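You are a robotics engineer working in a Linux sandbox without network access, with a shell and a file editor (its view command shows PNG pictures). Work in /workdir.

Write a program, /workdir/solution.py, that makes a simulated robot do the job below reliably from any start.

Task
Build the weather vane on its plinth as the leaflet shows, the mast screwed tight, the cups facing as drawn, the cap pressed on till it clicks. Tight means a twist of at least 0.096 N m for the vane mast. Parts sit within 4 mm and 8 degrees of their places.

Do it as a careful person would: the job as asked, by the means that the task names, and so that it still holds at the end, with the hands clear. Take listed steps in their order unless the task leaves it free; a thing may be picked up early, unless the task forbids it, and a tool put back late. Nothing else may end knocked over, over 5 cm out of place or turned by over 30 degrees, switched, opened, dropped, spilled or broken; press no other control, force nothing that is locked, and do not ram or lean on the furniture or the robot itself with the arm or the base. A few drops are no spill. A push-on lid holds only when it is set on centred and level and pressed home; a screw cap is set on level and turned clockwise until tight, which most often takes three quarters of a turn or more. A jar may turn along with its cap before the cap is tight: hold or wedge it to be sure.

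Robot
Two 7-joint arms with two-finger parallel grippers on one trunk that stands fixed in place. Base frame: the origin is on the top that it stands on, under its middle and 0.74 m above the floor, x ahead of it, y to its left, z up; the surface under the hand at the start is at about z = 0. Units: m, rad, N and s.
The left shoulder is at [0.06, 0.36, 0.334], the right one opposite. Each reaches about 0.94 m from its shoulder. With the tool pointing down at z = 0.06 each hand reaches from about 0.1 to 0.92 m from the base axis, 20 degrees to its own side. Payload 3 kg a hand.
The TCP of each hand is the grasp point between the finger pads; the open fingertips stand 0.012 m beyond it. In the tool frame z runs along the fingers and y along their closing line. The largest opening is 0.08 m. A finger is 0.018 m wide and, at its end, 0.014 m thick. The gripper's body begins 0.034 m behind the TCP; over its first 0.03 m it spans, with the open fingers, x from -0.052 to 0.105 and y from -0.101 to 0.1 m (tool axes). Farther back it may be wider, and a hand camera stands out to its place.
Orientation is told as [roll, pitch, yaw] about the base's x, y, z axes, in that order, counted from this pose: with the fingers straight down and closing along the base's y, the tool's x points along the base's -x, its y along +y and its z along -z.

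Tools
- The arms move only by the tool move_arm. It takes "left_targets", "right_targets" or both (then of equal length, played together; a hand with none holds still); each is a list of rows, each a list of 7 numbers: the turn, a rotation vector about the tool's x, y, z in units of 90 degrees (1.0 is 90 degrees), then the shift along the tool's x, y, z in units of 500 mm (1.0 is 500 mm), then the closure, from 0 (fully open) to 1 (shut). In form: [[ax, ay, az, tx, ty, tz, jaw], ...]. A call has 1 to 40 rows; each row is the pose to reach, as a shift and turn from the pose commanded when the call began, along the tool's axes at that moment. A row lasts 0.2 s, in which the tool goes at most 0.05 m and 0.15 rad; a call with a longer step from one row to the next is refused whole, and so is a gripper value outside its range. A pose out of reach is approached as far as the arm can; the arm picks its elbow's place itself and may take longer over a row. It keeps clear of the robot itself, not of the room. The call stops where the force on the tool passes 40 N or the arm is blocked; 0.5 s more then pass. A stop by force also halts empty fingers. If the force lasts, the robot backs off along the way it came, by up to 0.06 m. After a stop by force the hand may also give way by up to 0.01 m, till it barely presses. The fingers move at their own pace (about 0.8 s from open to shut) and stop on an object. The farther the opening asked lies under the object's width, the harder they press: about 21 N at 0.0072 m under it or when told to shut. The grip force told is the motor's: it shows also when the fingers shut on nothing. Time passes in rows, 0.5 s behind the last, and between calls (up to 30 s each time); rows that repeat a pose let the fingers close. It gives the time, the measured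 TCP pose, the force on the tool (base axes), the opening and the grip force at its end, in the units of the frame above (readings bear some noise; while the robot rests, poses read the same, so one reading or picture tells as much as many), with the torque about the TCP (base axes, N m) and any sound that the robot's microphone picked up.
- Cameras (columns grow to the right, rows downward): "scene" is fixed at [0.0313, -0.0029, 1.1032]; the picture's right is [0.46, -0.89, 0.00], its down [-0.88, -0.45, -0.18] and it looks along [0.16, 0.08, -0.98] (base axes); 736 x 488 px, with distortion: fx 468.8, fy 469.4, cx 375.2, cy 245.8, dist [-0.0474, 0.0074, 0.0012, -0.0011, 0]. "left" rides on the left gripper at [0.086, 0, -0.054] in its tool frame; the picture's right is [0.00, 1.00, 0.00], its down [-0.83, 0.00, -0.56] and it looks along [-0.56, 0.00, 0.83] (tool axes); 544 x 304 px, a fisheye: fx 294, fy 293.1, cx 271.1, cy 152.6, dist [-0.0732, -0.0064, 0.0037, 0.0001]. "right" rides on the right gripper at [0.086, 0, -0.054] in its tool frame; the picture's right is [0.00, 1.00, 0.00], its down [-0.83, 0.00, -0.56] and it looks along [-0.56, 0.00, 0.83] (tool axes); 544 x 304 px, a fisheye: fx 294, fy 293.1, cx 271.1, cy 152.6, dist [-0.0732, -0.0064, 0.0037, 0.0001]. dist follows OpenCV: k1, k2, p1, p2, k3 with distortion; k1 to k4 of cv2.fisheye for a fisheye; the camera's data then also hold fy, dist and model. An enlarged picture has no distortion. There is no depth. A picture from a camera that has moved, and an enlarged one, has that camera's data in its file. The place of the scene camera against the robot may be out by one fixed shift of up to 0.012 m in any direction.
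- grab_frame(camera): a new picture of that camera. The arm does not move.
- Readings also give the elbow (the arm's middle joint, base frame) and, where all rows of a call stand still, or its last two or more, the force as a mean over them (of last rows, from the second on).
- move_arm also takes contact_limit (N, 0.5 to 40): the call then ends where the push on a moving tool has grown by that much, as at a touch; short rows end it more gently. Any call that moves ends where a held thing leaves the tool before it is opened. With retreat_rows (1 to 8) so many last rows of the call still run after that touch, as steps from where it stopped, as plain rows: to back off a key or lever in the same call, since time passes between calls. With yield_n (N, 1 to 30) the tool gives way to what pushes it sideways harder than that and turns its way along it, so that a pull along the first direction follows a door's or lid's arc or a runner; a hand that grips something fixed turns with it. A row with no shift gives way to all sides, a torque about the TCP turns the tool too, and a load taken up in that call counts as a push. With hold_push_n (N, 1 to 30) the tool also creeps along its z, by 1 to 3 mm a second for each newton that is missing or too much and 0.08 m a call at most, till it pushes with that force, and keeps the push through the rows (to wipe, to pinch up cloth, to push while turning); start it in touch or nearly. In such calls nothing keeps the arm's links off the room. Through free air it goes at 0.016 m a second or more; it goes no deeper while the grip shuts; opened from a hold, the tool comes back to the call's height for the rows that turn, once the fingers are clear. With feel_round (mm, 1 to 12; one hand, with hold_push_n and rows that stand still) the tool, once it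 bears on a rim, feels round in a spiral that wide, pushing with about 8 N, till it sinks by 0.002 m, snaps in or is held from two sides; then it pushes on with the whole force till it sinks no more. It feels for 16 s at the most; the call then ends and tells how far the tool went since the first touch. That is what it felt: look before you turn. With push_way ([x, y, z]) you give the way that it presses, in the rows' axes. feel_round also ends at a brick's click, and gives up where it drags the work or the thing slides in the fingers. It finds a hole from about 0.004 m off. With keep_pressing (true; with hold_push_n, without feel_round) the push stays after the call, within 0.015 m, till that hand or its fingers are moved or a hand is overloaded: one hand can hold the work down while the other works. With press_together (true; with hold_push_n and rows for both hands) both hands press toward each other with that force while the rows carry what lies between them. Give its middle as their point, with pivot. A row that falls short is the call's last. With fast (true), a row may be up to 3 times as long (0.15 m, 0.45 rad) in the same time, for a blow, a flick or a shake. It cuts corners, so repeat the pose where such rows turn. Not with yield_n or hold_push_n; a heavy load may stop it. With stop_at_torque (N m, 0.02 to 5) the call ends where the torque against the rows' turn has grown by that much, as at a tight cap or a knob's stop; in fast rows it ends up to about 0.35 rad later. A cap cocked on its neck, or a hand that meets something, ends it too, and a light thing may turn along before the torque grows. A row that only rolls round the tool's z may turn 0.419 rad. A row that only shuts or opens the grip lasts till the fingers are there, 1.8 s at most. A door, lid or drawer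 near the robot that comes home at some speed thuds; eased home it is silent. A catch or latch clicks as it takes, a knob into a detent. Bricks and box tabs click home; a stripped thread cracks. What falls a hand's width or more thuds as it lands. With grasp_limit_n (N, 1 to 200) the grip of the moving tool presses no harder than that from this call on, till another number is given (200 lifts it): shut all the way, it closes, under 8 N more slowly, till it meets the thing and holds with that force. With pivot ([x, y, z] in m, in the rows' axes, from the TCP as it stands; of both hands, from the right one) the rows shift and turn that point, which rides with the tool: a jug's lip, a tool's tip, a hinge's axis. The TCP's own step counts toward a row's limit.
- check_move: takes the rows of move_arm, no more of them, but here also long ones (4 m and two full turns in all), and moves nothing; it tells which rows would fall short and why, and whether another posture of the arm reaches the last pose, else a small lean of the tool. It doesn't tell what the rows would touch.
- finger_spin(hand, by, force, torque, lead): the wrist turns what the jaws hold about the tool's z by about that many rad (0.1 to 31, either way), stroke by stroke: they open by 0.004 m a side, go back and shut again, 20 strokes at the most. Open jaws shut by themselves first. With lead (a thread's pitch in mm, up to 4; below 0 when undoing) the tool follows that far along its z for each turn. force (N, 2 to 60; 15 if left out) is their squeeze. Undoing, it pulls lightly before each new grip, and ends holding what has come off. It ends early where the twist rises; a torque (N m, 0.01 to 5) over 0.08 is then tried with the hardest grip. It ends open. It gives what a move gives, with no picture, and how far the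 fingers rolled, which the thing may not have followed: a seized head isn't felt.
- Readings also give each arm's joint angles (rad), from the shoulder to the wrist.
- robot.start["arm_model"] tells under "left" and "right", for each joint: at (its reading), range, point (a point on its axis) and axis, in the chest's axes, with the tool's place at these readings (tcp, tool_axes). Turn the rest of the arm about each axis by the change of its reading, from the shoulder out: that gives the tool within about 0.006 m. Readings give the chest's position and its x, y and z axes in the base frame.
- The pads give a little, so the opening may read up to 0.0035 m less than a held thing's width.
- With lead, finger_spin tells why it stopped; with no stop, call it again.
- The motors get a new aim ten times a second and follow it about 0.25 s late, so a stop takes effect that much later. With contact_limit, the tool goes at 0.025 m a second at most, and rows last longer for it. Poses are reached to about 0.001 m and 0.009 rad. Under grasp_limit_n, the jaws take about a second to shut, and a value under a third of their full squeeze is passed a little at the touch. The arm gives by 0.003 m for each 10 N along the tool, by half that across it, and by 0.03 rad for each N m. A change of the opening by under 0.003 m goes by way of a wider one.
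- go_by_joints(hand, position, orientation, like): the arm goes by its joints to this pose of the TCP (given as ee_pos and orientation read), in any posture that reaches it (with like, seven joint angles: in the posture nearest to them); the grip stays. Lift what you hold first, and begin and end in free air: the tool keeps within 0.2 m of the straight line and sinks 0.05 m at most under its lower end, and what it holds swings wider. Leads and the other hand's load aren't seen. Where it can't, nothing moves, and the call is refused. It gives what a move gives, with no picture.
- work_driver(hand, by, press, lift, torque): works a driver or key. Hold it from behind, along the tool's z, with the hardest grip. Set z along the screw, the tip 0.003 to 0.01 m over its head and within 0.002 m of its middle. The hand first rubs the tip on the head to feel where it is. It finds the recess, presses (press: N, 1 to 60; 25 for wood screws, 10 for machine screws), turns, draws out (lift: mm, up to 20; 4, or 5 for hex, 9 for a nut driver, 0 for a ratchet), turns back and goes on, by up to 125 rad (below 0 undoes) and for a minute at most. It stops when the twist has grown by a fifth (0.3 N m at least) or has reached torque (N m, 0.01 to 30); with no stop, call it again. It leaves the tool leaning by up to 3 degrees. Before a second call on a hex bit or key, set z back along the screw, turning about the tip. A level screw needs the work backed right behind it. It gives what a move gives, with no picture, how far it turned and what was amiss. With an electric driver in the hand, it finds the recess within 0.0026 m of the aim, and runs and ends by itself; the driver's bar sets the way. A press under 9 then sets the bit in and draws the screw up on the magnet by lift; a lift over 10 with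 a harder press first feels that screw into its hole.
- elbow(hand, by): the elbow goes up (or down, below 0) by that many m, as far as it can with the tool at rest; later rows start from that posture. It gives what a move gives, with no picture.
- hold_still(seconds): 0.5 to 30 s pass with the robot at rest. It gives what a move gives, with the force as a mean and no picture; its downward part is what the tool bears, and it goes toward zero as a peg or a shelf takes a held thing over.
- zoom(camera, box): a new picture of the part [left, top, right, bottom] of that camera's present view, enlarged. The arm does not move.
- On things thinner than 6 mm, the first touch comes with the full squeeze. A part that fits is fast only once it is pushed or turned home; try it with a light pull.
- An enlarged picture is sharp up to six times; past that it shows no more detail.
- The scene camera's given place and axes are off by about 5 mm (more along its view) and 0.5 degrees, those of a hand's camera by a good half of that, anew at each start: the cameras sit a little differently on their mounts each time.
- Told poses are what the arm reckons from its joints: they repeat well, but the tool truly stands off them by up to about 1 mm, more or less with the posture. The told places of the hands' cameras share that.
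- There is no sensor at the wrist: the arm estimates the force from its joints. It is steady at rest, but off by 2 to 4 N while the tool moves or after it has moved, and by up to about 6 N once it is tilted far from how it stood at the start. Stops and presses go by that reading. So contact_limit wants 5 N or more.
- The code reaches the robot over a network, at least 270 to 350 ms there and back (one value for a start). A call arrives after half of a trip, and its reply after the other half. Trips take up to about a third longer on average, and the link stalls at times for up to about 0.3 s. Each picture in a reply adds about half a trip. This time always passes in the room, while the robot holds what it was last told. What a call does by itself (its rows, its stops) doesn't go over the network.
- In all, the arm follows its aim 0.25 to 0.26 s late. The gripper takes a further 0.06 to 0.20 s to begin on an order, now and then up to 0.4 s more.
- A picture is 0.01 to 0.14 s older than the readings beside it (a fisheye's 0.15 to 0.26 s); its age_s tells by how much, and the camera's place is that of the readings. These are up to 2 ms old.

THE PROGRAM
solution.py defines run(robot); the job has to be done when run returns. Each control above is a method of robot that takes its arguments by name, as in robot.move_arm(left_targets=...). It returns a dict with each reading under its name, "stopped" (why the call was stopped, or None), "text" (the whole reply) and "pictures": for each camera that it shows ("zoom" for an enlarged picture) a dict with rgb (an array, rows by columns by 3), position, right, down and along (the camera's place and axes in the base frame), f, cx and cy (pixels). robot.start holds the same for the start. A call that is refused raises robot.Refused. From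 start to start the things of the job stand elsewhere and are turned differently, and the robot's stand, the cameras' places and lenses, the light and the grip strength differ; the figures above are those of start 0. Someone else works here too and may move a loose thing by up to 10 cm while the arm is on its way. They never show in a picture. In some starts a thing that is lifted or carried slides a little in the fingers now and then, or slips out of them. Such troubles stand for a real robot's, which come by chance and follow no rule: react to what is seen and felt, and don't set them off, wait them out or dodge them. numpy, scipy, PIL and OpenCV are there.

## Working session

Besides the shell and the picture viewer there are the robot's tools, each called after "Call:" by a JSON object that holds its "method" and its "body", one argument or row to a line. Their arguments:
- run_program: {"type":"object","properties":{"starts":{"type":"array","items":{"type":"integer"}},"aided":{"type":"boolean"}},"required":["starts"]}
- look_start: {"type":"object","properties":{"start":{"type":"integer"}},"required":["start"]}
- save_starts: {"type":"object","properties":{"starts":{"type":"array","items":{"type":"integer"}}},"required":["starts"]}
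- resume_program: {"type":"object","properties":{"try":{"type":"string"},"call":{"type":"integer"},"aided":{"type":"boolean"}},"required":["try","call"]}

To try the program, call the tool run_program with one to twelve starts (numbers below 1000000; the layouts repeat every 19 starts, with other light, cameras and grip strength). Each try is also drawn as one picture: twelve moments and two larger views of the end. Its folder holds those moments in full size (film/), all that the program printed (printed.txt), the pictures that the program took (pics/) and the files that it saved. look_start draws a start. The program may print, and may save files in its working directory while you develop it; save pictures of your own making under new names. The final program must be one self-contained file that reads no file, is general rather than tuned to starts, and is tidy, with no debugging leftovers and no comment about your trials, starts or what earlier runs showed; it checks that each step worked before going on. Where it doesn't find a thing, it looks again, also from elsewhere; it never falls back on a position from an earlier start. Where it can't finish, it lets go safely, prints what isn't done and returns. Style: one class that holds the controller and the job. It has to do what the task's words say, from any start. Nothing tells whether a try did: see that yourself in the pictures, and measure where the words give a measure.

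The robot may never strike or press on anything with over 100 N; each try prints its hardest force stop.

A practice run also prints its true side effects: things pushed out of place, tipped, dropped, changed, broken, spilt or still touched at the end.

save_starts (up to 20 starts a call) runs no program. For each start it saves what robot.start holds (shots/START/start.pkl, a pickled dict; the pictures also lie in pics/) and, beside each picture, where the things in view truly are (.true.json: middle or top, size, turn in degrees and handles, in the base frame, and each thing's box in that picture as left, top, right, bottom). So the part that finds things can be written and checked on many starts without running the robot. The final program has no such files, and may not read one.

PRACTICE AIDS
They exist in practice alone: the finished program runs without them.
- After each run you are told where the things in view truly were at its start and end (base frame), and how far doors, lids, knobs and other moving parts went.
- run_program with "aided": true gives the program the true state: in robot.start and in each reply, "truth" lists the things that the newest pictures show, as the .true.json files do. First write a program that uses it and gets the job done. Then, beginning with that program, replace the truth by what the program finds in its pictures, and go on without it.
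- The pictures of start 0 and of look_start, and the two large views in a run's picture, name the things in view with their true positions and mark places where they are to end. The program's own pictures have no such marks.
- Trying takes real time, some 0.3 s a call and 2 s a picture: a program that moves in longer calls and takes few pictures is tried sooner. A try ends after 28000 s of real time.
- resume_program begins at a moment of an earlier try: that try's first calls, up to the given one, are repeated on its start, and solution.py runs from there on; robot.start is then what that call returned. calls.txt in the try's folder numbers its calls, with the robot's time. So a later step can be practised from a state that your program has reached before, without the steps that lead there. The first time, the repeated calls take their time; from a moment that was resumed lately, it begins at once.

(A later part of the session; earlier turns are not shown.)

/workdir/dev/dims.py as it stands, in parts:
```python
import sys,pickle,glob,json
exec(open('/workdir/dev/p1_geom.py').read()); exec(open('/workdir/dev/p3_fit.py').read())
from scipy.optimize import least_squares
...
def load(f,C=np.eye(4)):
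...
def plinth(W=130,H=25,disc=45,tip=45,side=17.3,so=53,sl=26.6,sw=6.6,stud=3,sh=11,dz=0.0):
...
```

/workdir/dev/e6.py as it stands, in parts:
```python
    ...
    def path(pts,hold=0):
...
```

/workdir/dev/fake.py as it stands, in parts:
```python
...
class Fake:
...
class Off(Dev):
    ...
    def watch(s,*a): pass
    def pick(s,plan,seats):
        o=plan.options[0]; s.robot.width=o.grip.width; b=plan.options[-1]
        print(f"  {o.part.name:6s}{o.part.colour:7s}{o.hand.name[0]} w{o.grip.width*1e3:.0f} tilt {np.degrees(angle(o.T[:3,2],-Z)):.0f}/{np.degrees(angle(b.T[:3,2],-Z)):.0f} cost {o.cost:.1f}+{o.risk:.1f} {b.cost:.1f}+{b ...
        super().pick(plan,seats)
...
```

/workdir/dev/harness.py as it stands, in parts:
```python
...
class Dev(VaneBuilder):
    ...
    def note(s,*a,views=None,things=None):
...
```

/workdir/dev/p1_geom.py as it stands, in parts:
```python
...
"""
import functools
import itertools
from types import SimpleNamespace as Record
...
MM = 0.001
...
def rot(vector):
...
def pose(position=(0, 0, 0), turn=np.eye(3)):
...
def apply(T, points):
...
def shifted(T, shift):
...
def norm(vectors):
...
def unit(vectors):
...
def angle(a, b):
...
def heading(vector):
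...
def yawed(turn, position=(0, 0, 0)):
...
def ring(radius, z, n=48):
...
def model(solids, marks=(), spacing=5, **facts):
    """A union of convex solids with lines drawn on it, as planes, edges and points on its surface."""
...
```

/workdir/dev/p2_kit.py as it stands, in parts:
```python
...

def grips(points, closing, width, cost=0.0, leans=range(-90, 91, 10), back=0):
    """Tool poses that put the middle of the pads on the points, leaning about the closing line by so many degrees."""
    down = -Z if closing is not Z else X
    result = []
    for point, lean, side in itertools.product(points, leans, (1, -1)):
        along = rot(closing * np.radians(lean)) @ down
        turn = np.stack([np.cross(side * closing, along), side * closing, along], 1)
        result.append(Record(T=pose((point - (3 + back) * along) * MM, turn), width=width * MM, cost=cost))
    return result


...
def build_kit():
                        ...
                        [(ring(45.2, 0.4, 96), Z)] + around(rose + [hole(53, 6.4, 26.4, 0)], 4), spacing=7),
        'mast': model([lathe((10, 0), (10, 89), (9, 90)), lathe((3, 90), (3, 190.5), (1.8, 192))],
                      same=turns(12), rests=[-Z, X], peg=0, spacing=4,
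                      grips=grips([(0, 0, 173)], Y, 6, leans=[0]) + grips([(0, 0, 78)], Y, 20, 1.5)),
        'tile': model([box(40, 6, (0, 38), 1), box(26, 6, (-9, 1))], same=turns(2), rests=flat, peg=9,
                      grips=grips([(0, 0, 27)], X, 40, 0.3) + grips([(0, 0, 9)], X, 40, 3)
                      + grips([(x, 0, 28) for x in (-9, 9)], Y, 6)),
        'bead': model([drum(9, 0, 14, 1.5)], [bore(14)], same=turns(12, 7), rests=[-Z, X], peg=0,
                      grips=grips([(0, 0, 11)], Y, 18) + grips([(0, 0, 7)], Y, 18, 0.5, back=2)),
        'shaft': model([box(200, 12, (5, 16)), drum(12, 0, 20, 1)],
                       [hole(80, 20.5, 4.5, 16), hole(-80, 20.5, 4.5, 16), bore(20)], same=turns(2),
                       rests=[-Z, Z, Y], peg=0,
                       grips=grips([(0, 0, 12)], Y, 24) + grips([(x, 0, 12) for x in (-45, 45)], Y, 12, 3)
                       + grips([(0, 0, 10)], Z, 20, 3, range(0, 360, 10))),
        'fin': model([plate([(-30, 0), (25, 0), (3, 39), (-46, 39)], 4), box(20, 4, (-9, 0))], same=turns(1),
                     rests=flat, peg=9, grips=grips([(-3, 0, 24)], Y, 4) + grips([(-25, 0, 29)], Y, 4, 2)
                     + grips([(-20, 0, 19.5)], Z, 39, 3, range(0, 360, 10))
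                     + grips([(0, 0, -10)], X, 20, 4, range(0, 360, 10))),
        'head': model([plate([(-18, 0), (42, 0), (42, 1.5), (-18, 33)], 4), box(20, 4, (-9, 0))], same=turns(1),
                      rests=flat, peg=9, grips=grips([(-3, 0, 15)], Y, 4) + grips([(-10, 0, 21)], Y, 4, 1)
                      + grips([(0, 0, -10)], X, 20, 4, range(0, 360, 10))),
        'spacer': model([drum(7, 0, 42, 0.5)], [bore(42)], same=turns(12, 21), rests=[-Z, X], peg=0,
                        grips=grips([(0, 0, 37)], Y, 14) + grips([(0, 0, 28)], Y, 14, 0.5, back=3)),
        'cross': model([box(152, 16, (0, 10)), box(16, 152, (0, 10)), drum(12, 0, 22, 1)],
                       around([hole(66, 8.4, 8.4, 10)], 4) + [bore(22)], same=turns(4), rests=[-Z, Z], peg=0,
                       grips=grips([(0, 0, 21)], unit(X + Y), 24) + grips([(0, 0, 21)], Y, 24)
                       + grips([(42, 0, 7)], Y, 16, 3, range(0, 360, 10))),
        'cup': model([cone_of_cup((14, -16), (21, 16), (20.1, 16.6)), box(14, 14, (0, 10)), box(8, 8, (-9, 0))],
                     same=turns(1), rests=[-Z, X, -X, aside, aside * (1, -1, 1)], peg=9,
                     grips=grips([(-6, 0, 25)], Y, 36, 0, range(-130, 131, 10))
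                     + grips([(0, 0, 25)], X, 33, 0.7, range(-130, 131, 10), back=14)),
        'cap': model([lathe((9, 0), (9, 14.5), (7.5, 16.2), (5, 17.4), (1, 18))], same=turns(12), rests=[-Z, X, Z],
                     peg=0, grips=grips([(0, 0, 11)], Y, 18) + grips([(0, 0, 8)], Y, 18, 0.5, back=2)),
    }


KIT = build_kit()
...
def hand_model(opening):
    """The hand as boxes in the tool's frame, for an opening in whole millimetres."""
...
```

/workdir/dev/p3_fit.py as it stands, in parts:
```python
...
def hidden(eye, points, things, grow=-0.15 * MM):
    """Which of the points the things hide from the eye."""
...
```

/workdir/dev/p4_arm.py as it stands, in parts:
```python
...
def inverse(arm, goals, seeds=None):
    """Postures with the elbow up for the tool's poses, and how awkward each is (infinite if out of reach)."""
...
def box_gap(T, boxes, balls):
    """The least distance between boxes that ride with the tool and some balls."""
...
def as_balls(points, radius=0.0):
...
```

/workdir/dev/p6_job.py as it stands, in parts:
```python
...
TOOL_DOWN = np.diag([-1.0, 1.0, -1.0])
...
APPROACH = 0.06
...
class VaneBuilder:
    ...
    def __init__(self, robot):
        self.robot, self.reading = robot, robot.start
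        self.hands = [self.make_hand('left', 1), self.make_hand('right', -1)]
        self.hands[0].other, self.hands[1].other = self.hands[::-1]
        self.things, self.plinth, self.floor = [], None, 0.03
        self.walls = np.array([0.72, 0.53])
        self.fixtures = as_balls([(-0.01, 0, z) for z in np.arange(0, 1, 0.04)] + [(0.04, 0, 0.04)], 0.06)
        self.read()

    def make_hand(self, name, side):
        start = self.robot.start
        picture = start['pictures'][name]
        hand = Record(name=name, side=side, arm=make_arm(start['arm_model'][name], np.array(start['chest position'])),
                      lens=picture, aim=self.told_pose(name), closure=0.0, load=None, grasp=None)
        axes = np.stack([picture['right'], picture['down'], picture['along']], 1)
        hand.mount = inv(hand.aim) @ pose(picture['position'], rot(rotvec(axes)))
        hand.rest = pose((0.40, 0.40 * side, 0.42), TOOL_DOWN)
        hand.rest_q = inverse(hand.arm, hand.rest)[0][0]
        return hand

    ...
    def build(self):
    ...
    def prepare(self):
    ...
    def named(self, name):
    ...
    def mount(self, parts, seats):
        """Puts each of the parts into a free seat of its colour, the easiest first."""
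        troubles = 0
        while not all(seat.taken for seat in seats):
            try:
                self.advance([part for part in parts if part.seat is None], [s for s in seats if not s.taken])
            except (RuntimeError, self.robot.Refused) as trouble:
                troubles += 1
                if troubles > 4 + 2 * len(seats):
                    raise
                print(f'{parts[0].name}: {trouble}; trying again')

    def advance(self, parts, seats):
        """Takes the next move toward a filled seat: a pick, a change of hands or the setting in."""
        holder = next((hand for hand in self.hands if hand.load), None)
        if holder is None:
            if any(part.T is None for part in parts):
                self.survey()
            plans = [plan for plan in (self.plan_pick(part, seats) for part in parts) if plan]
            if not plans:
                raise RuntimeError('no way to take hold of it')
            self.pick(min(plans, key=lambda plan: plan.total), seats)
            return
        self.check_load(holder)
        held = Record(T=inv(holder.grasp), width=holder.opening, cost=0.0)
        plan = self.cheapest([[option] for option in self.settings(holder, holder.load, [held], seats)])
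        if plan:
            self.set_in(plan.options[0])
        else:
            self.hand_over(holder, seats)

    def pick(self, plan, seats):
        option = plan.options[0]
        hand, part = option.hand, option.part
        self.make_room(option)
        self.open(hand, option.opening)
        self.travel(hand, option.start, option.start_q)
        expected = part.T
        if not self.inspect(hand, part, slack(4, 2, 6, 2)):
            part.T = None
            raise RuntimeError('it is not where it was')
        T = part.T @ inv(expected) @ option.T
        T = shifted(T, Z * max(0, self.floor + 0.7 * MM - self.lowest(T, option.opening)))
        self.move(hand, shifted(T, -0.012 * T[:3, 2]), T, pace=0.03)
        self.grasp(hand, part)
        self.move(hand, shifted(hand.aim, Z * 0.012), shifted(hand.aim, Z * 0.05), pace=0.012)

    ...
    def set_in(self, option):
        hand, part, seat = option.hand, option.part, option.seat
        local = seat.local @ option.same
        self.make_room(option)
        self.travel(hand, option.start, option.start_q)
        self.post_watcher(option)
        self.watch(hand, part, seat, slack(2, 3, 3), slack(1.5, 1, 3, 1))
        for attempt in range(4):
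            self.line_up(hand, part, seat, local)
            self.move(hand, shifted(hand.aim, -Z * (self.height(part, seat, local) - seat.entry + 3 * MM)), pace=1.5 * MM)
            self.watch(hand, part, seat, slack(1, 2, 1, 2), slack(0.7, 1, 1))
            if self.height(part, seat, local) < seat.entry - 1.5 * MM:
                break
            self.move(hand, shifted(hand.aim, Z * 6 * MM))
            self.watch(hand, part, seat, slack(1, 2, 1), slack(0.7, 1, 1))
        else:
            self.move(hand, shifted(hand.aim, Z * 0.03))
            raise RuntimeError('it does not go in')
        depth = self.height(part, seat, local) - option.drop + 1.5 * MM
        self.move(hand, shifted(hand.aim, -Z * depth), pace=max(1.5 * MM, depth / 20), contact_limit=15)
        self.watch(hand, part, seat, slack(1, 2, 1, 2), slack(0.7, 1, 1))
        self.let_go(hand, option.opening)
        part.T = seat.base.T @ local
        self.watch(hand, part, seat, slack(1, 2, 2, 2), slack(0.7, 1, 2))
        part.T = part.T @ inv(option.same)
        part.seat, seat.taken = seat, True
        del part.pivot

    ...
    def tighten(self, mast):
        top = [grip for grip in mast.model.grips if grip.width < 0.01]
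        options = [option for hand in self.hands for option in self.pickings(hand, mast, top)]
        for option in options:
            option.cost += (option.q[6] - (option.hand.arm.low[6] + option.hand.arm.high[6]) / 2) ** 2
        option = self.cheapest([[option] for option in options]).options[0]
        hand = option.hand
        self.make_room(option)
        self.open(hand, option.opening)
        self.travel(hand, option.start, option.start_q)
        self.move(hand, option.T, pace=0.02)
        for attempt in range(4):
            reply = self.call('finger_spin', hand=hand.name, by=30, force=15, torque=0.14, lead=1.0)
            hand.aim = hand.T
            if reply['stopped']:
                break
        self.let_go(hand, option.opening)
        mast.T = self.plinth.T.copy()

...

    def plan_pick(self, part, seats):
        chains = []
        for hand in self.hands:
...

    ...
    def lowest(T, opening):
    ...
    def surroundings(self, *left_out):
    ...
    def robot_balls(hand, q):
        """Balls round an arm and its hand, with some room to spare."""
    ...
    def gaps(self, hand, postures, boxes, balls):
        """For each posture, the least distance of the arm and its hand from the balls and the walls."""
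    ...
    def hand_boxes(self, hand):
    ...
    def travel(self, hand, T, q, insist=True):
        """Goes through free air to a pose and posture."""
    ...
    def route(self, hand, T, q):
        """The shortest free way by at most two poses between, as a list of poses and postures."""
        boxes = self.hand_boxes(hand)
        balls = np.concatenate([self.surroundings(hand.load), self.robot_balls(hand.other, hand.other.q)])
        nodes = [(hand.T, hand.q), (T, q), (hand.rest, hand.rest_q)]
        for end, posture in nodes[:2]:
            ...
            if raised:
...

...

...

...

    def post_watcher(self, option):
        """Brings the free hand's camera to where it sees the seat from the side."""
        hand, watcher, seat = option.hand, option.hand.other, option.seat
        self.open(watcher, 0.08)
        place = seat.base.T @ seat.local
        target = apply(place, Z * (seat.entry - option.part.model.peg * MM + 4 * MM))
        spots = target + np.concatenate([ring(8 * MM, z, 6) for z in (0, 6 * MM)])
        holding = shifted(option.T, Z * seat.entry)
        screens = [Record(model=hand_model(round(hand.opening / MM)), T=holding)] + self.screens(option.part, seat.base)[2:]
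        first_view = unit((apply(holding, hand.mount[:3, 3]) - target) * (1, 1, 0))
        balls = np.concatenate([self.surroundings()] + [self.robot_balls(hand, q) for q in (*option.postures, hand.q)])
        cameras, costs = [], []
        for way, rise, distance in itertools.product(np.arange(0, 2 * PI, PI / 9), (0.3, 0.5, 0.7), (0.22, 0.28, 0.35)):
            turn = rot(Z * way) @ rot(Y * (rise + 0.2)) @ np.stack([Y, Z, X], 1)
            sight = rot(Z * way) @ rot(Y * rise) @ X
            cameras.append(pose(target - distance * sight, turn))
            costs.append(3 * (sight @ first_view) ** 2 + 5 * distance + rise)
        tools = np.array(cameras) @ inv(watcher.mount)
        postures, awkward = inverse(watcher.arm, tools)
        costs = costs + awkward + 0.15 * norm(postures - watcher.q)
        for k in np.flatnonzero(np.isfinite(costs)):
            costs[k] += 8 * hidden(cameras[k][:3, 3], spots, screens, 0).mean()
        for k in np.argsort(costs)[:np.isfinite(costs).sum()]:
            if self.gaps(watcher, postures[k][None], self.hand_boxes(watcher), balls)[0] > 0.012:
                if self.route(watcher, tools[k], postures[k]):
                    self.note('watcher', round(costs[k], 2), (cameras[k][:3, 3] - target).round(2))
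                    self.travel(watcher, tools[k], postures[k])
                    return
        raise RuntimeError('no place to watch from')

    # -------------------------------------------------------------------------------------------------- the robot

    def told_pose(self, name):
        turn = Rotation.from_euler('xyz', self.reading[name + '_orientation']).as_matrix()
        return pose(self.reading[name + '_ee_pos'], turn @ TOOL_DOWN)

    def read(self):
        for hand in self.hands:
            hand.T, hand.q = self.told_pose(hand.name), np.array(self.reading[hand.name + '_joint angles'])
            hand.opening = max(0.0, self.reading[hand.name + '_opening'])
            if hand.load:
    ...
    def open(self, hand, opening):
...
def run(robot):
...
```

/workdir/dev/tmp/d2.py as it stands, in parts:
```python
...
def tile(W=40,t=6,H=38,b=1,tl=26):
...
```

```bash
cd /workdir && python3 - <<'E'
import re
s=open('dev/p6_job.py').read()
a=s.index("    def post_watcher(self, option):"); b=s.index("    # -------------------------------------------------------------------------------------------------- the robot")
s=s[:a]+'''    def post_watcher(self, option):
        """Brings the free hand's camera to where it sees the seat from the side."""
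        hand, watcher, seat = option.hand, option.hand.other, option.seat
        self.open(watcher, 0.08)
        target = apply(seat.base.T @ seat.local, Z * (seat.entry - option.part.model.peg * MM + 4 * MM))
        holding = shifted(option.T, Z * seat.entry)
        screens = [Record(model=hand_model(round(hand.opening / MM)), T=holding)] + self.screens(option.part, seat.base)[2:]
        first_sight = unit((apply(holding, hand.mount[:3, 3]) - target) * (1, 1, 0))
        balls = [self.robot_balls(hand, q) for q in (*option.postures, hand.q)]
        return self.view_from_aside(watcher, target, screens, balls,
                                    lambda sights: 3 * (sights @ first_sight) ** 2 + 3 * (sights[:, 2] + 0.35) ** 2)

    def view_from_aside(self, hand, target, screens, balls, dislike):
        """Takes a hand to a free place from which its camera sees the target; tells whether there was one."""
        way, rise, distance, roll, pan, nod = self.random.uniform(
            (-PI, 0.1, 0.2, -1.6, -0.5, -0.2), (PI, 1.0, 0.5, 1.6, 0.5, 0.3), (900, 6)).T
        sights = Rotation.from_euler('yz', np.stack([rise, way], 1))
        cameras = np.tile(np.eye(4), (len(way), 1, 1))
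        cameras[:, :3, :3] = (sights.as_matrix() @ np.stack([Y, Z, X], 1)
                              @ Rotation.from_euler('xyz', np.stack([-nod, pan, roll], 1)).as_matrix())
        cameras[:, :3, 3] = target - distance[:, None] * sights.apply(X)
        tools = cameras @ inv(hand.mount)
        tools = tools[(tools[:, 2, 3] > self.floor + 0.05) & (hand.side * (tools[:, 1, 3] - target[1]) > -0.05)]
        postures, costs = inverse(hand.arm, tools)
        costs += 0.15 * norm(postures - hand.q)
        if self.in_view(hand, target):
            tools, postures, costs = np.vstack([tools, [hand.T]]), np.vstack([postures, hand.q]), np.append(costs, -0.3)
        eyes = (tools @ hand.mount)[:, :3, 3]
        costs += dislike(unit(target - eyes)) + 7 * norm(target - eyes)
        spots = target + np.concatenate([ring(8 * MM, z, 6) for z in (0, 6 * MM)])
        balls, boxes = np.concatenate([self.surroundings(), *balls]), self.hand_boxes(hand)
        ranking = []
        for k in np.argsort(costs)[:np.isfinite(costs).sum()]:
            if len(ranking) > 2 and costs[k] > sorted(ranking)[2][0]:
                break
            if self.gaps(hand, postures[k][None], boxes, balls)[0] > 0.012:
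                ranking.append((costs[k] + 8 * hidden(eyes[k], spots, screens, 0).mean(), k))
        for cost, k in sorted(ranking)[:6]:
            if self.route(hand, tools[k], postures[k]) is not None:
                self.note('watcher', round(cost, 2), (eyes[k] - target).round(2), len(ranking), np.isfinite(costs).sum())
                self.travel(hand, tools[k], postures[k])
                return True
        self.note('watcher none')
        return False

    @staticmethod
    def in_view(hand, point):
        x, y, z = apply(inv(hand.T @ hand.mount), point)
        return abs(x) < 0.6 * z and -0.35 * z < y < 0.25 * z

'''+s[b:]
s=s.replace("        self.things, self.plinth, self.floor = [], None, 0.03\n","        self.things, self.plinth, self.floor = [], None, 0.03\n        self.random = np.random.default_rng(0)\n")
s=s.replace('''        """The shortest free way by at most two poses between, as a list of poses and postures."""
''','''        """The shortest free way by at most two poses between, as a list of poses and postures."""
        if norm(q - hand.q) < 1e-3:
            return []
''')
open('dev/p6_job.py','w').write(s)
E
cat > dev/tmp/prof.py <<'E'
import sys,cProfile,pstats
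n=int(sys.argv[1])
exec(open('/workdir/dev/fake.py').read().split("if __name__")[0])
os.chdir('/tmp')
d=Off(Fake(n)); d.c0=time.process_time()
cProfile.run('d.build()','/tmp/prof')
pstats.Stats('/tmp/prof').sort_stats('cumtime').print_stats(22)
E
OMP_NUM_THREADS=1 python3 dev/tmp/prof.py 14 | cut -c1-150; grep watcher /tmp/log.txt
```

```text
  mast  wood   r w6 tilt 0/0 cost 0.1+0.0 0.1+0.0 drop 0 n2 t4 j2 cpu2
done: mast
  tile  green  l w6 tilt 40/40 cost 0.3+0.0 0.4+0.3 drop 0 n2 t32 j6 cpu14
  tile  red    l w6 tilt 50/50 cost 0.4+0.0 0.5+0.0 drop 0 n2 t60 j11 cpu22
  tile  blue   l w6 tilt 40/40 cost 0.6+0.0 0.3+0.3 drop 0 n2 t92 j17 cpu28
  tile  yellow l w6 tilt 40/40 cost 0.4+0.0 0.4+0.5 drop 0 n2 t122 j24 cpu32
done: tiles
  bead  white  l w18 tilt 10/10 cost 0.2+0.5 0.1+1.3 drop 60 n2 t158 j32 cpu52
done: bead
  shaft wood   r w24 tilt 10/10 cost 0.5+0.0 0.2+1.1 drop 45 n2 t185 j36 cpu55
shaft: no free way for the arm; trying again
  shaft wood   r w24 tilt 10/10 cost 0.5+0.0 0.2+1.1 drop 45 n2 t189 j37 cpu58
shaft: no free way for the arm; trying again
  shaft wood   r w24 tilt 10/10 cost 0.5+0.0 0.2+1.1 drop 45 n2 t189 j37 cpu60
shaft: no free way for the arm; trying again
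  shaft wood   r w24 tilt 10/10 cost 0.5+0.0 0.2+1.1 drop 45 n2 t189 j37 cpu63
shaft: no free way for the arm; trying again
  shaft wood   r w24 tilt 10/10 cost 0.5+0.0 0.2+1.1 drop 45 n2 t189 j37 cpu65
shaft: no free way for the arm; trying again
  shaft wood   r w24 tilt 10/10 cost 0.5+0.0 0.2+1.1 drop 45 n2 t189 j37 cpu68
shaft: no free way for the arm; trying again
  shaft wood   r w24 tilt 10/10 cost 0.5+0.0 0.2+1.1 drop 45 n2 t189 j37 cpu70
Stopped: no free way for the arm. Not done: shaft, fin and head, spacer, cross, cups, cap.
Wed Dec 23 19:58:24 2026    /tmp/prof

         21271395 function calls (21267681 primitive calls) in 70.987 seconds

   Ordered by: cumulative time
   List reduced from 345 to 22 due to restriction <22>

   ncalls  tottime  percall  cumtime  percall filename:lineno(function)
        1    0.000    0.000   70.987   70.987 {built-in method builtins.exec}
        1    0.000    0.000   70.987   70.987 <string>:1(<module>)
        1    0.000    0.000   70.987   70.987 all:547(build)
        4    0.001    0.000   70.562   17.640 all:604(mount)
       19    0.001    0.000   70.561    3.714 all:616(advance)
       32    0.013    0.000   55.726    1.741 all:622(<genexpr>)
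       19    0.109    0.006   55.713    2.932 all:745(plan_pick)
       26    0.089    0.003   44.897    1.727 all:786(cheapest)
     2073    0.250    0.000   44.749    0.022 all:801(risk)
        2    0.000    0.000   37.292   18.646 all:574(thread)
     1388    4.561    0.003   34.581    0.025 all:447(inverse)
        1    0.000    0.000   30.940   30.940 all:570(set_tiles)
    34510   10.892    0.000   22.534    0.001 all:493(box_gap)
        1    0.000    0.000   20.259   20.259 all:548(<lambda>)
        1    0.000    0.000   17.034   17.034 all:549(<lambda>)
    47434   11.308    0.000   14.468    0.000 all:433(forward)
     3123    1.387    0.000   14.232    0.005 all:846(gaps)
   604182   11.334    0.000   11.334    0.000 {method 'reduce' of 'numpy.ufunc' objects}
    40709    0.050    0.000   10.896    0.000 {built-in method builtins.min}
       84    0.100    0.001   10.773    0.128 all:775(in_reach)
       46    0.007    0.000   10.393    0.226 all:891(route)
       33    0.007    0.000    9.813    0.297 all:878(travel)


  14.6  watcher 3.41 [-0.03  0.19  0.17] 3 254
  48.9  watcher 3.92 [-0.11 -0.23  0.25] 21 282
  77.5  watcher 5.48 [ 0.28 -0.37  0.15] 13 272
 107.6  watcher 4.11 [0.24 0.11 0.2 ] 12 225
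 146.6  watcher 2.42 [ 0.01 -0.26  0.1 ] 3 220
 170.6  watcher 4.51 [ 0.15 -0.18  0.1 ] 69 315
```

```bash
cd /workdir && python3 - <<'E'
s=open('dev/p6_job.py').read()
a=s.index("    def plan_pick(self, part, seats):"); b=s.index("    @staticmethod\n    def lowest(")
s=s[:a]+'''    def pick_chains(self, part, seats):
        """Pairs of a way to take the part and a way to set it in with that same grip."""
        chains = []
        for hand in self.hands:
            pickings = self.pickings(hand, part, part.model.grips)
            usable = [grip for grip in part.model.grips if any(option.grip is grip for option in pickings)]
            settings = self.settings(hand, part, usable, seats)
            chains += [[first, then] for first in pickings for then in settings if then.grip is first.grip]
        return chains

    def pickings(self, hand, part, grips_):
        """The ways in which the hand reaches the part where it lies."""
        options = []
        for grip, same in itertools.product(grips_, part.model.same):
            T, opening = part.T @ same @ grip.T, min(0.08, grip.width + 0.018)
            rise = max(0, self.floor + MM - self.lowest(T, opening)) if T[2, 2] < 0.1 else np.inf
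            if rise < 8 * MM:
                T = shifted(T, Z * rise)
                options.append(Record(grip=grip, T=T, start=shifted(T, -APPROACH * T[:3, 2]), opening=opening,
                                      seat=None, cost=grip.cost + 1 + T[2, 2] + 150 * rise))
        return self.in_reach(hand, part, options)

    def settings(self, hand, part, grips_, seats):
        """The ways in which the hand reaches a seat with the part."""
        options = []
        for grip, same, seat in itertools.product(grips_, part.model.same, seats):
            T = seat.base.T @ seat.local @ same @ grip.T
            if seat.colour in (None, part.colour) and T[2, 2] < 0.2 and grip.cost < 2.5:
                options.append(Record(grip=grip, T=T, start=shifted(T, Z * (seat.entry + 0.025)), same=same, seat=seat,
                                      opening=min(0.08, grip.width + 0.012), cost=1 + T[2, 2]))
        return self.in_reach(hand, part, options)

    def in_reach(self, hand, part, options):
        if not options:
            return []
        starts, start_costs = inverse(hand.arm, [option.start for option in options])
        ends, end_costs = inverse(hand.arm, [option.T for option in options], starts)
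        balls = np.concatenate([self.surroundings(part), self.robot_balls(hand.other, hand.other.rest_q)])
        for option, start, end, cost in zip(options, starts, ends, np.maximum(start_costs, end_costs)):
            option.hand, option.part, option.start_q, option.q, option.balls = hand, part, start, end, balls
            option.checks = [self.arm_risk, self.hand_risk]
            option.cost += cost + 0.02 * norm(start - hand.q) ** 2 + 3 * max(0, -0.06 - hand.side * option.T[1, 3])
            option.cost += sum(0.4 + 2 * (norm(end - q) < 0.5) for other, q in self.failures if other is hand)
            option.cost += np.inf if norm(end - start) > 0.8 else 0
        return [option for option in options if np.isfinite(option.cost)]

    @staticmethod
    def cheapest(chains):
        """The chain of options with the least cost.  Risks add to the cost and are only worked out where needed."""
        queue = sorted((sum(option.cost for option in chain), k) for k, chain in enumerate(chains))
        while queue:
            bound, k = heapq.heappop(queue)
            option = max(chains[k], key=lambda option: len(option.checks))
            if sum(option.cost for option in chains[k]) <= bound:
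                if not option.checks:
                    return chains[k]
                option.cost += option.checks.pop()(option)
            total = sum(option.cost for option in chains[k])
            if np.isfinite(total):
                heapq.heappush(queue, (total, k))
        return None

    @staticmethod
    def hand_risk(option):
        """How near the hand comes to other things.  Where the spindle is in its way, the part slides the last bit."""
        T, boxes, option.drop = option.T, hand_model(round(option.opening / MM)).boxes, 0.0
        balls = option.balls[norm(option.balls[:, :3] - apply(T, -0.09 * Z)) < 0.21 + option.balls[:, 3]]
        own, top = option.part.T, 0.05
        if option.seat:
            own, top = option.seat.base.T @ option.seat.local, option.seat.entry + 0.025
            drops = np.arange(0, max(MM, option.seat.entry - 0.025), 4 * MM)
            first = bisect.bisect(drops, False, key=lambda drop: box_gap(shifted(T, Z * drop), boxes, balls) > 5 * MM)
            option.drop = drops[min(first, len(drops) - 1)]
        own, T = shifted(own, Z * option.drop), shifted(T, Z * option.drop)
        retreat = [shifted(T, -back * T[:3, 2]) for back in (0, 0.015, 0.035, APPROACH)]
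        option.path = [shifted(T, Z * rise) for rise in np.linspace(0, top - option.drop, 3)] + retreat[1:]
        gap = 1
        for step in option.path:
            gap = min(gap, box_gap(step, boxes, balls))
            if gap < 2.5 * MM:
                return np.inf
        own = as_balls(apply(own, option.part.model.points))
        if any(box_gap(step, boxes, own) < 0.7 * MM for step in retreat):
            return np.inf
        return 2 * max(0, 1 - gap / 0.012) ** 2 + 15 * option.drop

    def arm_risk(self, option):
        option.postures, costs = inverse(option.hand.arm, [option.path[k] for k in (0, 2, -1)], option.q)
        gaps = self.gaps(option.hand, option.postures, hand_model(round(option.opening / MM)).boxes, option.balls)
        return 0 if np.isfinite(costs).all() and gaps.min() > 2.5 * MM else np.inf

'''+s[b:]
s=s.replace('''            plans = [plan for plan in (self.plan_pick(part, seats) for part in parts) if plan]
            if not plans:
                raise RuntimeError('no way to take hold of it')
            self.pick(min(plans, key=lambda plan: plan.total), seats)
            return
''','''            plan = next(filter(None, (self.cheapest(self.pick_chains(part, seats)) for part in parts)), None)
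            if not plan:
                raise RuntimeError('no way to take hold of it')
            self.pick(plan)
            return
''')
s=s.replace("self.set_in(plan.options[0])","self.set_in(plan[0])").replace('''    def pick(self, plan, seats):
        option = plan.options[0]
''','''    def pick(self, plan):
        option = self.tried = plan[0]
''').replace("for option in options]).options[0]","for option in options])[0]")
s=s.replace('''        hand, part, seat = option.hand, option.part, option.seat
        local = seat.local @ option.same
''','''        hand, part, seat = option.hand, option.part, option.seat
        local, self.tried = seat.local @ option.same, option
''')
s=s.replace('''        troubles = 0
        while not all''','''        troubles, self.failures, self.tried = 0, [], None
        while not all''').replace('''                troubles += 1
''','''                troubles += 1
                self.failures += [(self.tried.hand, self.tried.q)] if self.tried else []
''')
s=s.replace("hand.rest = pose((0.40, 0.40 * side, 0.42), TOOL_DOWN)","hand.rest = pose((0.36, 0.38 * side, 0.52), TOOL_DOWN @ rot(Y * 0.25))")
s=s.replace("        self.random = np.random","        self.failures, self.tried = [], None\n        self.random = np.random")
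open('dev/p6_job.py','w').write(s)
s=open('dev/p1_geom.py').read()
s=s.replace("import functools\n","import bisect\nimport functools\nimport heapq\n")
open('dev/p1_geom.py','w').write(s)
s=open('dev/p2_kit.py').read()
s=s.replace("grips=grips([(0, 0, 11)], Y, 18) + grips([(0, 0, 7)], Y, 18, 0.5, back=2)),","grips=grips([(0, 0, 11)], Y, 18, 0, HALF) + grips([(0, 0, 7)], Y, 18, 0.5, HALF, 2)),")
s=s.replace("grips=grips([(0, 0, 37)], Y, 14) + grips([(0, 0, 28)], Y, 14, 0.5, back=3)),","grips=grips([(0, 0, 37)], Y, 14, 0, HALF) + grips([(0, 0, 28)], Y, 14, 0.5, HALF, 3)),")
s=s.replace("grips=grips([(0, 0, 11)], Y, 18) + grips([(0, 0, 8)], Y, 18, 0.5, back=2)),","grips=grips([(0, 0, 11)], Y, 18, 0, HALF) + grips([(0, 0, 8)], Y, 18, 0.5, HALF, 2)),")
s=s.replace("def grips(points","HALF = range(0, 91, 10)\n\n\ndef grips(points")
open('dev/p2_kit.py','w').write(s)
s=open('dev/fake.py').read()
a=s.index("    def pick(s,plan,seats):"); b=s.index("if __name__")
s=s[:a]+'''    def pick(s,plan):
        o=plan[0]; s.robot.width=o.grip.width; b=plan[-1]
        print(f"  {o.part.name:6s}{o.part.colour:7s}{o.hand.name[0]} w{o.grip.width*1e3:.0f} tilt {np.degrees(angle(o.T[:3,2],-Z)):.0f}/{np.degrees(angle(b.T[:3,2],-Z)):.0f} cam{'up' if o.T[2,0]>=-0.01 else 'dn'} cost {o.cost:.1f} {b.cost:.1f} drop {b.drop*1e3:.0f} n{len(plan)} t{s.reading['clock']:.0f} j{s.robot.n} cpu{time.process_time()-s.c0:.0f}")
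        super().pick(plan)
'''+s[b:]
open('dev/fake.py','w').write(s)
E
export OMP_NUM_THREADS=1; python3 dev/tmp/prof.py 14 | grep -v ^done| cut -c1-150 | head -44; grep watcher /tmp/log.txt
```

```text
  mast  wood   r w6 tilt 0/0 camup cost 0.1 0.1 drop 0 n2 t5 j2 cpu1
  tile  red    l w6 tilt 50/50 camup cost 0.4 0.5 drop 0 n2 t34 j6 cpu3
  tile  yellow l w6 tilt 40/40 camup cost 0.4 0.9 drop 0 n2 t66 j12 cpu5
  tile  blue   l w6 tilt 40/40 camup cost 0.5 0.8 drop 0 n2 t100 j19 cpu7
  tile  green  l w6 tilt 40/40 camup cost 0.4 0.8 drop 0 n2 t133 j25 cpu9
  bead  white  l w18 tilt 10/10 camdn cost 0.5 1.6 drop 60 n2 t169 j33 cpu13
  shaft wood   l w24 tilt 10/10 camup cost 0.6 1.4 drop 44 n2 t200 j39 cpu15
  fin   blue   l w4 tilt 20/20 camup cost 0.7 0.5 drop 0 n2 t238 j46 cpu17
  head  red    r w4 tilt 10/10 camup cost 0.7 0.8 drop 0 n2 t264 j51 cpu18
  spacerblack  r w14 tilt 10/10 camup cost 0.1 0.5 drop 0 n2 t298 j57 cpu21
  cross wood   r w24 tilt 20/20 camup cost 0.2 0.1 drop 0 n2 t334 j63 cpu22
  cup   red    r w36 tilt 20/20 camdn cost 0.5 0.4 drop 0 n2 t367 j69 cpu24
  cup   white  r w36 tilt 40/40 camup cost 0.6 0.4 drop 0 n2 t399 j74 cpu26
cup: no way to take hold of it; trying again
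cup: no way to take hold of it; trying again
cup: no way to take hold of it; trying again
cup: no way to take hold of it; trying again
cup: no way to take hold of it; trying again
cup: no way to take hold of it; trying again
cup: no way to take hold of it; trying again
cup: no way to take hold of it; trying again
cup: no way to take hold of it; trying again
cup: no way to take hold of it; trying again
cup: no way to take hold of it; trying again
cup: no way to take hold of it; trying again
Stopped: no way to take hold of it. Not done: cups, cap.
  16.1  watcher 3.45 [-0.03  0.19  0.17] 3 254
  52.6  watcher 4.13 [0.29 0.06 0.25] 8 265
  88.5  watcher 2.9 [-0.02 -0.31  0.17] 3 239
 118.8  watcher 4.43 [0.24 0.11 0.2 ] 15 224
 155.1  watcher 3.63 [ 0.13 -0.32  0.08] 27 268
 184.6  watcher 4.11 [ 0.2  -0.02  0.19] 101 315
 223.3  watcher 4.71 [-0.01 -0.24  0.12] 47 330
 252.0  watcher 3.73 [ 0.35 -0.13  0.2 ] 11 334
 285.6  watcher 4.74 [0.12 0.19 0.03] 40 324
 317.8  watcher 3.13 [0.26 0.1  0.16] 3 317
 353.3  watcher 4.61 [0.09 0.27 0.08] 25 330
 388.5  watcher 2.2 [0.06 0.23 0.07] 3 336
 417.8  watcher 4.64 [0.25 0.25 0.15] 8 306Traceback (most recent call last):
  File "/workdir/dev/tmp/prof.py", line 6, in <module>
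    cProfile.run('d.build()','/tmp/prof')
    ~~~~~~~~~~~~^^^^^^^^^^^^^^^^^^^^^^^^^
    return _pyprofile._Utils(Profile).run(statement, filename, sort)
           ~~~~~~~~~~~~~~~~~~~~~~~~~~~~~~^^^^^^^^^^^^^^^^^^^^^^^^^^^
    prof.run(statement)
    ~~~~~~~~^^^^^^^^^^^
    return self.runctx(cmd, dict, dict)
           ~~~~~~~~~~~^^^^^^^^^^^^^^^^^
    exec(cmd, globals, locals)
    ~~~~^^^^^^^^^^^^^^^^^^^^^^
  File "<string>", line 1, in <module>
  File "all", line 565, in build
  File "all", line 606, in withdraw
  File "all", line 891, in park
  File "all", line 900, in travel
RuntimeError: no free way for the arm
```

```bash
cd /workdir && python3 - <<'E'
import json
for n in range(19):
    t=json.load(open(f'shots/{n}/pics/000_scene.true.json'))
    t=t if isinstance(t,list) else t['things']
    yc=[x['centre'][1]+0.14 for x in t if x['name']=='vane mast']
    print(n,len(t),round(yc[0],3) if yc else None,[(x['centre'][0],x['centre'][1],int(x['yaw']),x['tilt']) for x in t if x['name']=='wind cup'])
E
```

```text
0 16 0.1 [(0.198, 0.03, 19, 0), (0.196, 0.189, -122, 0), (0.204, -0.217, 107, 0), (0.245, -0.275, -90, 0)]
1 16 -0.1 [(0.307, -0.207, -7, 0), (0.207, -0.313, 176, 0), (0.396, -0.246, 154, 0), (0.195, -0.479, -62, 0)]
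2 16 0.05 [(0.216, -0.284, 38, 0), (0.201, 0.005, 158, 0), (0.28, 0.155, -54, 0), (0.232, -0.36, 88, 0)]
3 16 0.0 [(0.426, -0.115, 89, 0), (0.417, 0.014, -42, 0), (0.206, -0.235, -79, 0), (0.217, -0.406, 170, 0)]
4 16 0.0 [(0.256, -0.263, 61, 0), (0.416, -0.069, 64, 0), (0.385, -0.148, -138, 0), (0.263, -0.335, -7, 69)]
5 16 0.0 [(0.189, -0.252, 93, 0), (0.21, -0.15, -113, 0), (0.318, -0.133, 156, 0), (0.304, -0.374, -73, 90)]
6 16 0.0 [(0.248, -0.328, -149, 0), (0.408, -0.122, 49, 0), (0.204, -0.197, -68, 0)]
7 16 0.0 [(0.193, -0.256, -121, 0), (0.344, -0.118, 93, 0), (0.243, -0.188, 71, 0), (0.2, -0.345, 21, 0)]
8 16 0.0 [(0.209, -0.126, 38, 0), (0.421, 0.008, -35, 0), (0.416, -0.08, 114, 0), (0.209, -0.274, -50, 0)]
9 16 -0.05 [(0.245, -0.35, -90, 0), (0.349, -0.183, 3, 0), (0.207, -0.044, 83, 0), (0.208, -0.448, 45, 0)]
10 16 0.0 [(0.223, -0.338, 79, 0), (0.29, -0.111, -117, 0), (0.356, -0.111, 121, 0), (0.21, -0.239, -36, 0)]
11 16 0.0 [(0.245, -0.3, -90, 0), (0.416, 0.085, 103, 0), (0.307, -0.112, -21, 0), (0.245, -0.375, -90, 0)]
12 16 0.0 [(0.216, -0.339, -137, 0), (0.426, -0.059, 81, 0), (0.282, -0.121, -59, 0), (0.409, -0.153, 4, 0)]
13 16 0.0 [(0.383, -0.13, -159, 0), (0.283, -0.11, -179, 0), (0.23, -0.262, -45, 0), (0.207, -0.324, 169, 0)]
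14 16 0.0 [(0.355, -0.141, 92, 0), (0.191, -0.044, -72, 0), (0.245, -0.225, -90, 0), (0.245, -0.375, -90, 0)]
15 16 0.0 [(0.317, -0.155, -179, 0), (0.383, -0.126, 55, 0), (0.204, -0.244, -25, 0), (0.196, -0.311, 167, 0)]
16 16 0.1 [(0.242, -0.168, -6, 0), (0.206, -0.064, 64, 0), (0.194, -0.268, 176, 0), (0.272, -0.006, -18, 0)]
17 16 0.0 [(0.42, -0.106, 20, 0), (0.244, -0.193, -179, 0), (0.303, -0.147, 75, 0), (0.249, -0.273, 136, 0)]
18 16 0.0 [(0.241, -0.264, -173, 0), (0.209, -0.119, -38, 0), (0.404, -0.139, -139, 0), (0.258, -0.321, -71, 0)]
```

```bash
cd /workdir && python3 - <<'E'
s=open('dev/p2_kit.py').read()
s=s.replace('''    down = -Z if closing is not Z else X
''','''    down = X if closing is Z else unit(closing * closing[2] - Z)
''')
s=s.replace('''grips=grips([(-6, 0, 25)], Y, 36, 0, range(-130, 131, 10))
                     + grips([(0, 0, 25)], X, 33, 0.7, range(-130, 131, 10), back=14)),''','''grips=grips([(0, 0, 25)], X, 33, 0.7, range(-130, 131, 10), back=14)
                     + [grip for roll in (0, -0.35, 0.35, -0.7, 0.7)
                        for grip in grips([(-6, 0, 25)], rot(X * roll) @ Y, 36, abs(roll), range(-135, 136, 15))]),''')
open('dev/p2_kit.py','w').write(s)
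E
cat > dev/tmp/cups.py <<'E'
import sys
ns=list(map(int,sys.argv[1:]))
exec(open('/workdir/dev/fake.py').read().split("if __name__")[0])
os.chdir('/tmp')
def built(n):
    d=Off(Fake(n)); d.prepare(); P=d.plinth.T
    for name,T in (('mast',pose()),('bead',pose(Z*.09)),('shaft',yawed(-PI/2,Z*.104)),('fin',yawed(-PI/2,Z*.104)@pose((-.08,0,.016))),('head',yawed(-PI/2,Z*.104)@pose((.08,0,.016))),('spacer',pose(Z*.124)),('cross',pose(Z*.166))):
        d.named(name)[0].T=P@T
    for k,t in enumerate(d.named('tile')): t.T=P@yawed(k * PI / 2) @ yawed(PI / 2, X * 53 * MM)
    return d
if __name__=='__main__':
 for n in ns:
  d=built(n)
  on_arm = yawed(-PI / 2, np.array([66, 0, 10]) * MM)
  seats=[d.seat(d.named('cross')[0], yawed(k * PI / 2) @ on_arm) for k in range(4)]
  for c in d.named('cup'):
    out=[]
    for s in seats:
        extra=[Record(name='x',model=KIT['cup'],T=o.base.T@o.local) for o in seats if o is not s]; d.things+=extra
        ch=d.cheapest(d.pick_chains(c,[s])); del d.things[-3:]
        out.append('%s%d %2.0f/%2.0f %.1f'%(ch[0].hand.name[0],ch[0].grip.width*1e3,np.degrees(angle(ch[0].T[:3,2],-Z)),np.degrees(angle(ch[1].T[:3,2],-Z)),ch[0].cost+ch[1].cost) if ch else '      -      ')
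    pk=d.cheapest([[o] for h in d.hands for o in d.pickings(h,c,c.model.grips)])
    print(n,c.T[:2,3].round(2),'|'.join(out),'pick',pk and round(pk[0].cost,1),flush=True)
E
export OMP_NUM_THREADS=1; (python3 dev/tmp/cups.py 14 0 1 2 3 > /tmp/o1 & python3 dev/tmp/cups.py 7 9 11 15 16 > /tmp/o2; wait); cat /tmp/o1 /tmp/o2
```

```text
14 [ 0.35 -0.14] l33 20/20 1.5|l33 20/20 1.4|l33 20/20 1.4|r36 15/15 1.3 pick 0.4
14 [ 0.19 -0.04]       -      |      -      |r36 20/20 3.6|      -       pick 0.8
14 [ 0.25 -0.22] r36 48/48 1.5|      -      |      -      |l36  0/ 0 0.9 pick 0.7
14 [ 0.25 -0.38] r36 48/48 1.3|l36 15/15 1.8|l36 15/15 1.7|r36 48/48 1.3 pick 0.4
0 [0.2  0.03] r33 10/10 1.9|r33 10/10 2.1|r33 10/10 2.0|r33 10/10 2.2 pick 1.6
0 [0.2  0.19]       -      |      -      |      -      |      -       pick None
0 [ 0.2  -0.22] l33 10/10 1.9|l36  0/ 0 2.0|l36  0/ 0 1.6|l36  0/ 0 1.4 pick 1.2
0 [ 0.25 -0.28] l36 15/15 1.2|      -      |l36 15/15 1.0|l36 15/15 1.1 pick 0.4
1 [ 0.31 -0.21]       -      |      -      |      -      |      -       pick None
1 [ 0.21 -0.31]       -      |      -      |      -      |      -       pick None
1 [ 0.4  -0.25] r33 20/20 1.3|r33 20/20 1.8|r33 20/20 1.1|r33 20/20 1.1 pick 0.7
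1 [ 0.2  -0.48] r33 50/50 1.6|r33 50/50 1.6|      -      |r36 48/48 1.6 pick 0.7
2 [ 0.22 -0.28] r33 50/50 1.7|l36 36/36 2.3|      -      |l33 30/30 2.1 pick 1.1
2 [0.2 0. ]       -      |      -      |l33 20/20 2.4|      -       pick 1.9
2 [0.28 0.16]       -      |      -      |      -      |      -       pick 1.3
2 [ 0.23 -0.36] l36 30/30 2.1|r36 62/62 2.0|r36 45/45 2.1|l36 30/30 2.3 pick 0.6
3 [ 0.43 -0.11] l36 15/15 0.5|l33 20/20 1.3|l33 20/20 1.3|r36 15/15 0.5 pick 0.2
3 [0.42 0.01] l36 20/20 0.9|l36 30/30 2.5|      -      |l36 30/30 1.9 pick 0.4
3 [ 0.21 -0.23] r36 48/48 1.5|      -      |      -      |r36 48/48 1.5 pick 0.9
3 [ 0.22 -0.41] r33 40/40 3.0|      -      |r33 40/40 2.7|r33 40/40 2.7 pick 1.2
7 [ 0.19 -0.26]       -      |      -      |      -      |      -       pick None
7 [ 0.34 -0.12] l33 30/30 2.6|l33 30/30 2.3|l33 30/30 2.3|r33 40/40 2.7 pick 0.8
7 [ 0.24 -0.19]       -      |      -      |      -      |l36 15/15 1.0 pick 0.8
7 [ 0.2  -0.34] r33 50/50 2.0|r33 50/50 2.1|r36 62/62 2.2|      -       pick 1.4
9 [ 0.25 -0.35] r36 48/48 1.3|l36 15/15 1.5|l36 15/15 1.4|r36 48/48 1.3 pick 0.4
9 [ 0.35 -0.18] r33 30/30 1.5|l36 30/30 1.5|r36 30/30 1.9|l36 30/30 1.8 pick 1.0
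9 [ 0.21 -0.04]       -      |      -      |      -      |      -       pick 2.8
9 [ 0.21 -0.45] r36 48/48 1.7|r36 48/48 1.5|r36 62/62 1.7|      -       pick 0.6
11 [ 0.25 -0.3 ] l36 15/15 1.3|l36 15/15 1.4|l36 15/15 1.2|l36 15/15 1.3 pick 0.4
11 [0.42 0.08] l36 30/30 0.5|l36 30/30 0.5|r36 30/30 0.6|l36 30/30 0.8 pick 0.3
11 [ 0.31 -0.11]       -      |      -      |      -      |      -       pick None
11 [ 0.25 -0.38] r36 48/48 1.3|l36 15/15 1.9|l36 15/15 1.7|r36 48/48 1.3 pick 0.4
15 [ 0.32 -0.16]       -      |      -      |      -      |r33 30/30 2.0 pick 1.0
15 [ 0.38 -0.13] r36 30/30 1.2|r36 30/30 1.0|r36 30/30 1.6|r36  0/ 0 0.7 pick 0.5
15 [ 0.2  -0.24] r36 36/36 1.7|      -      |      -      |r36 36/36 1.7 pick 1.3
15 [ 0.2  -0.31] l33 30/30 3.2|l33 30/30 3.0|l33 30/30 3.0|      -       pick 1.6
16 [ 0.24 -0.17] l36  0/ 0 0.6|l36 15/15 0.6|l33 10/10 1.5|r36 30/30 0.6 pick 0.3
16 [ 0.21 -0.06] r36 15/15 1.1|r36 15/15 1.4|r36  0/ 0 2.3|r36 15/15 1.0 pick 0.6
16 [ 0.19 -0.27] l33 30/30 2.4|l33 30/30 2.0|l33 30/30 2.0|l36 30/30 3.6 pick 1.7
16 [ 0.27 -0.01]       -      |      -      |      -      |      -       pick None
```

```bash
cd /workdir && cat > dev/tmp/cups2.py <<'E'
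import sys
ns_=list(map(int,sys.argv[1:])); sys.argv=['x']
src_=open('/workdir/dev/tmp/cups.py').read().split("if __name__=='__main__':")[0]
exec(src_)
def best(d,c):
    pk=d.cheapest([[o] for h in d.hands for o in d.pickings(h,c,c.model.grips)])
    return '%s%d t%2.0f %.1f'%(pk[0].hand.name[0],pk[0].grip.width*1e3,np.degrees(angle(pk[0].T[:3,2],-Z)),pk[0].cost) if pk else '     -     '
for n in ns_:
    d0=Off(Fake(n)); d0.prepare(); d1=Off(Fake(n)); d1.prepare(); d1.named('mast')[0].T=d1.plinth.T; d2=built(n)
    on_arm = yawed(-PI / 2, np.array([66, 0, 10]) * MM)
    d2.things+=[Record(name='x',model=KIT['cup'],T=d2.named('cross')[0].T@yawed(k*PI/2)@on_arm) for k in range(4)]
    for k,c in enumerate(d0.named('cup')):
        r=[best(d,d.named('cup')[k]) for d in (d0,d1,d2)]
        if any('-' in x or float(x.split()[-1])>1.6 for x in r): print(n,c.T[:2,3].round(2),round(c.T[1,3]-d0.plinth.T[1,3],2),round(np.degrees(heading(c.T[:3,0]))),'|'.join(r),flush=True)
E
export OMP_NUM_THREADS=1; (python3 dev/tmp/cups2.py 0 1 2 3 4 5 6 7 8 > /tmp/o1 & python3 dev/tmp/cups2.py 9 10 11 12 13 14 15 16 17 18 > /tmp/o2; wait); cat /tmp/o1 /tmp/o2
```

```text
0 [0.2  0.19] 0.09 148 r36 t 0 0.6|r36 t 0 0.6|     -     
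1 [ 0.31 -0.21] -0.1 -97 r36 t30 0.3|r33 t30 1.0|     -     
1 [ 0.21 -0.31] -0.21 86 r33 t50 1.3|r33 t50 1.3|     -     
2 [0.2 0. ] -0.04 68 r36 t48 0.9|l33 t10 1.0|     -     
5 [ 0.21 -0.15] -0.15 157 l36 t 0 0.5|l36 t 0 0.5|r36 t36 1.7
7 [ 0.19 -0.26] -0.25 149      -     |     -     |     -     
7 [ 0.24 -0.19] -0.18 -19 l36 t 0 0.6|l36 t 0 0.6|     -     
8 [0.42 0.01] 0.01 -125 l33 t10 0.8|l33 t10 0.8|r36 t30 2.4
9 [ 0.21 -0.04] 0.01 -7 l36 t15 0.3|l36 t15 0.5|r36 t36 2.8
10 [ 0.29 -0.11] -0.11 153 l36 t20 0.8|l36 t20 0.8|     -     
11 [ 0.31 -0.11] -0.11 -111 r36 t15 0.2|l36 t15 0.3|     -     
12 [ 0.43 -0.06] -0.05 -9 l36 t 0 0.2|l36 t15 0.2|     -     
13 [ 0.28 -0.11] -0.11 91 r36 t30 0.3|r36 t15 0.3|     -     
13 [ 0.21 -0.32] -0.32 79 l36 t40 3.5|l36 t40 3.5|l36 t40 3.5
14 [ 0.19 -0.04] -0.04 -162 r36 t30 0.3|r36 t15 0.3|     -     
16 [ 0.19 -0.27] -0.36 86 l33 t30 1.7|l33 t30 1.7|l33 t30 1.7
16 [ 0.27 -0.01] -0.1 -108 r36 t15 0.2|l36 t30 0.5|     -     
17 [ 0.24 -0.19] -0.19 91 l36 t 0 0.6|l36 t 0 0.6|l36 t25 2.3
18 [ 0.21 -0.12] -0.11 -128 r36 t30 0.2|l36 t15 0.4|     -     
```

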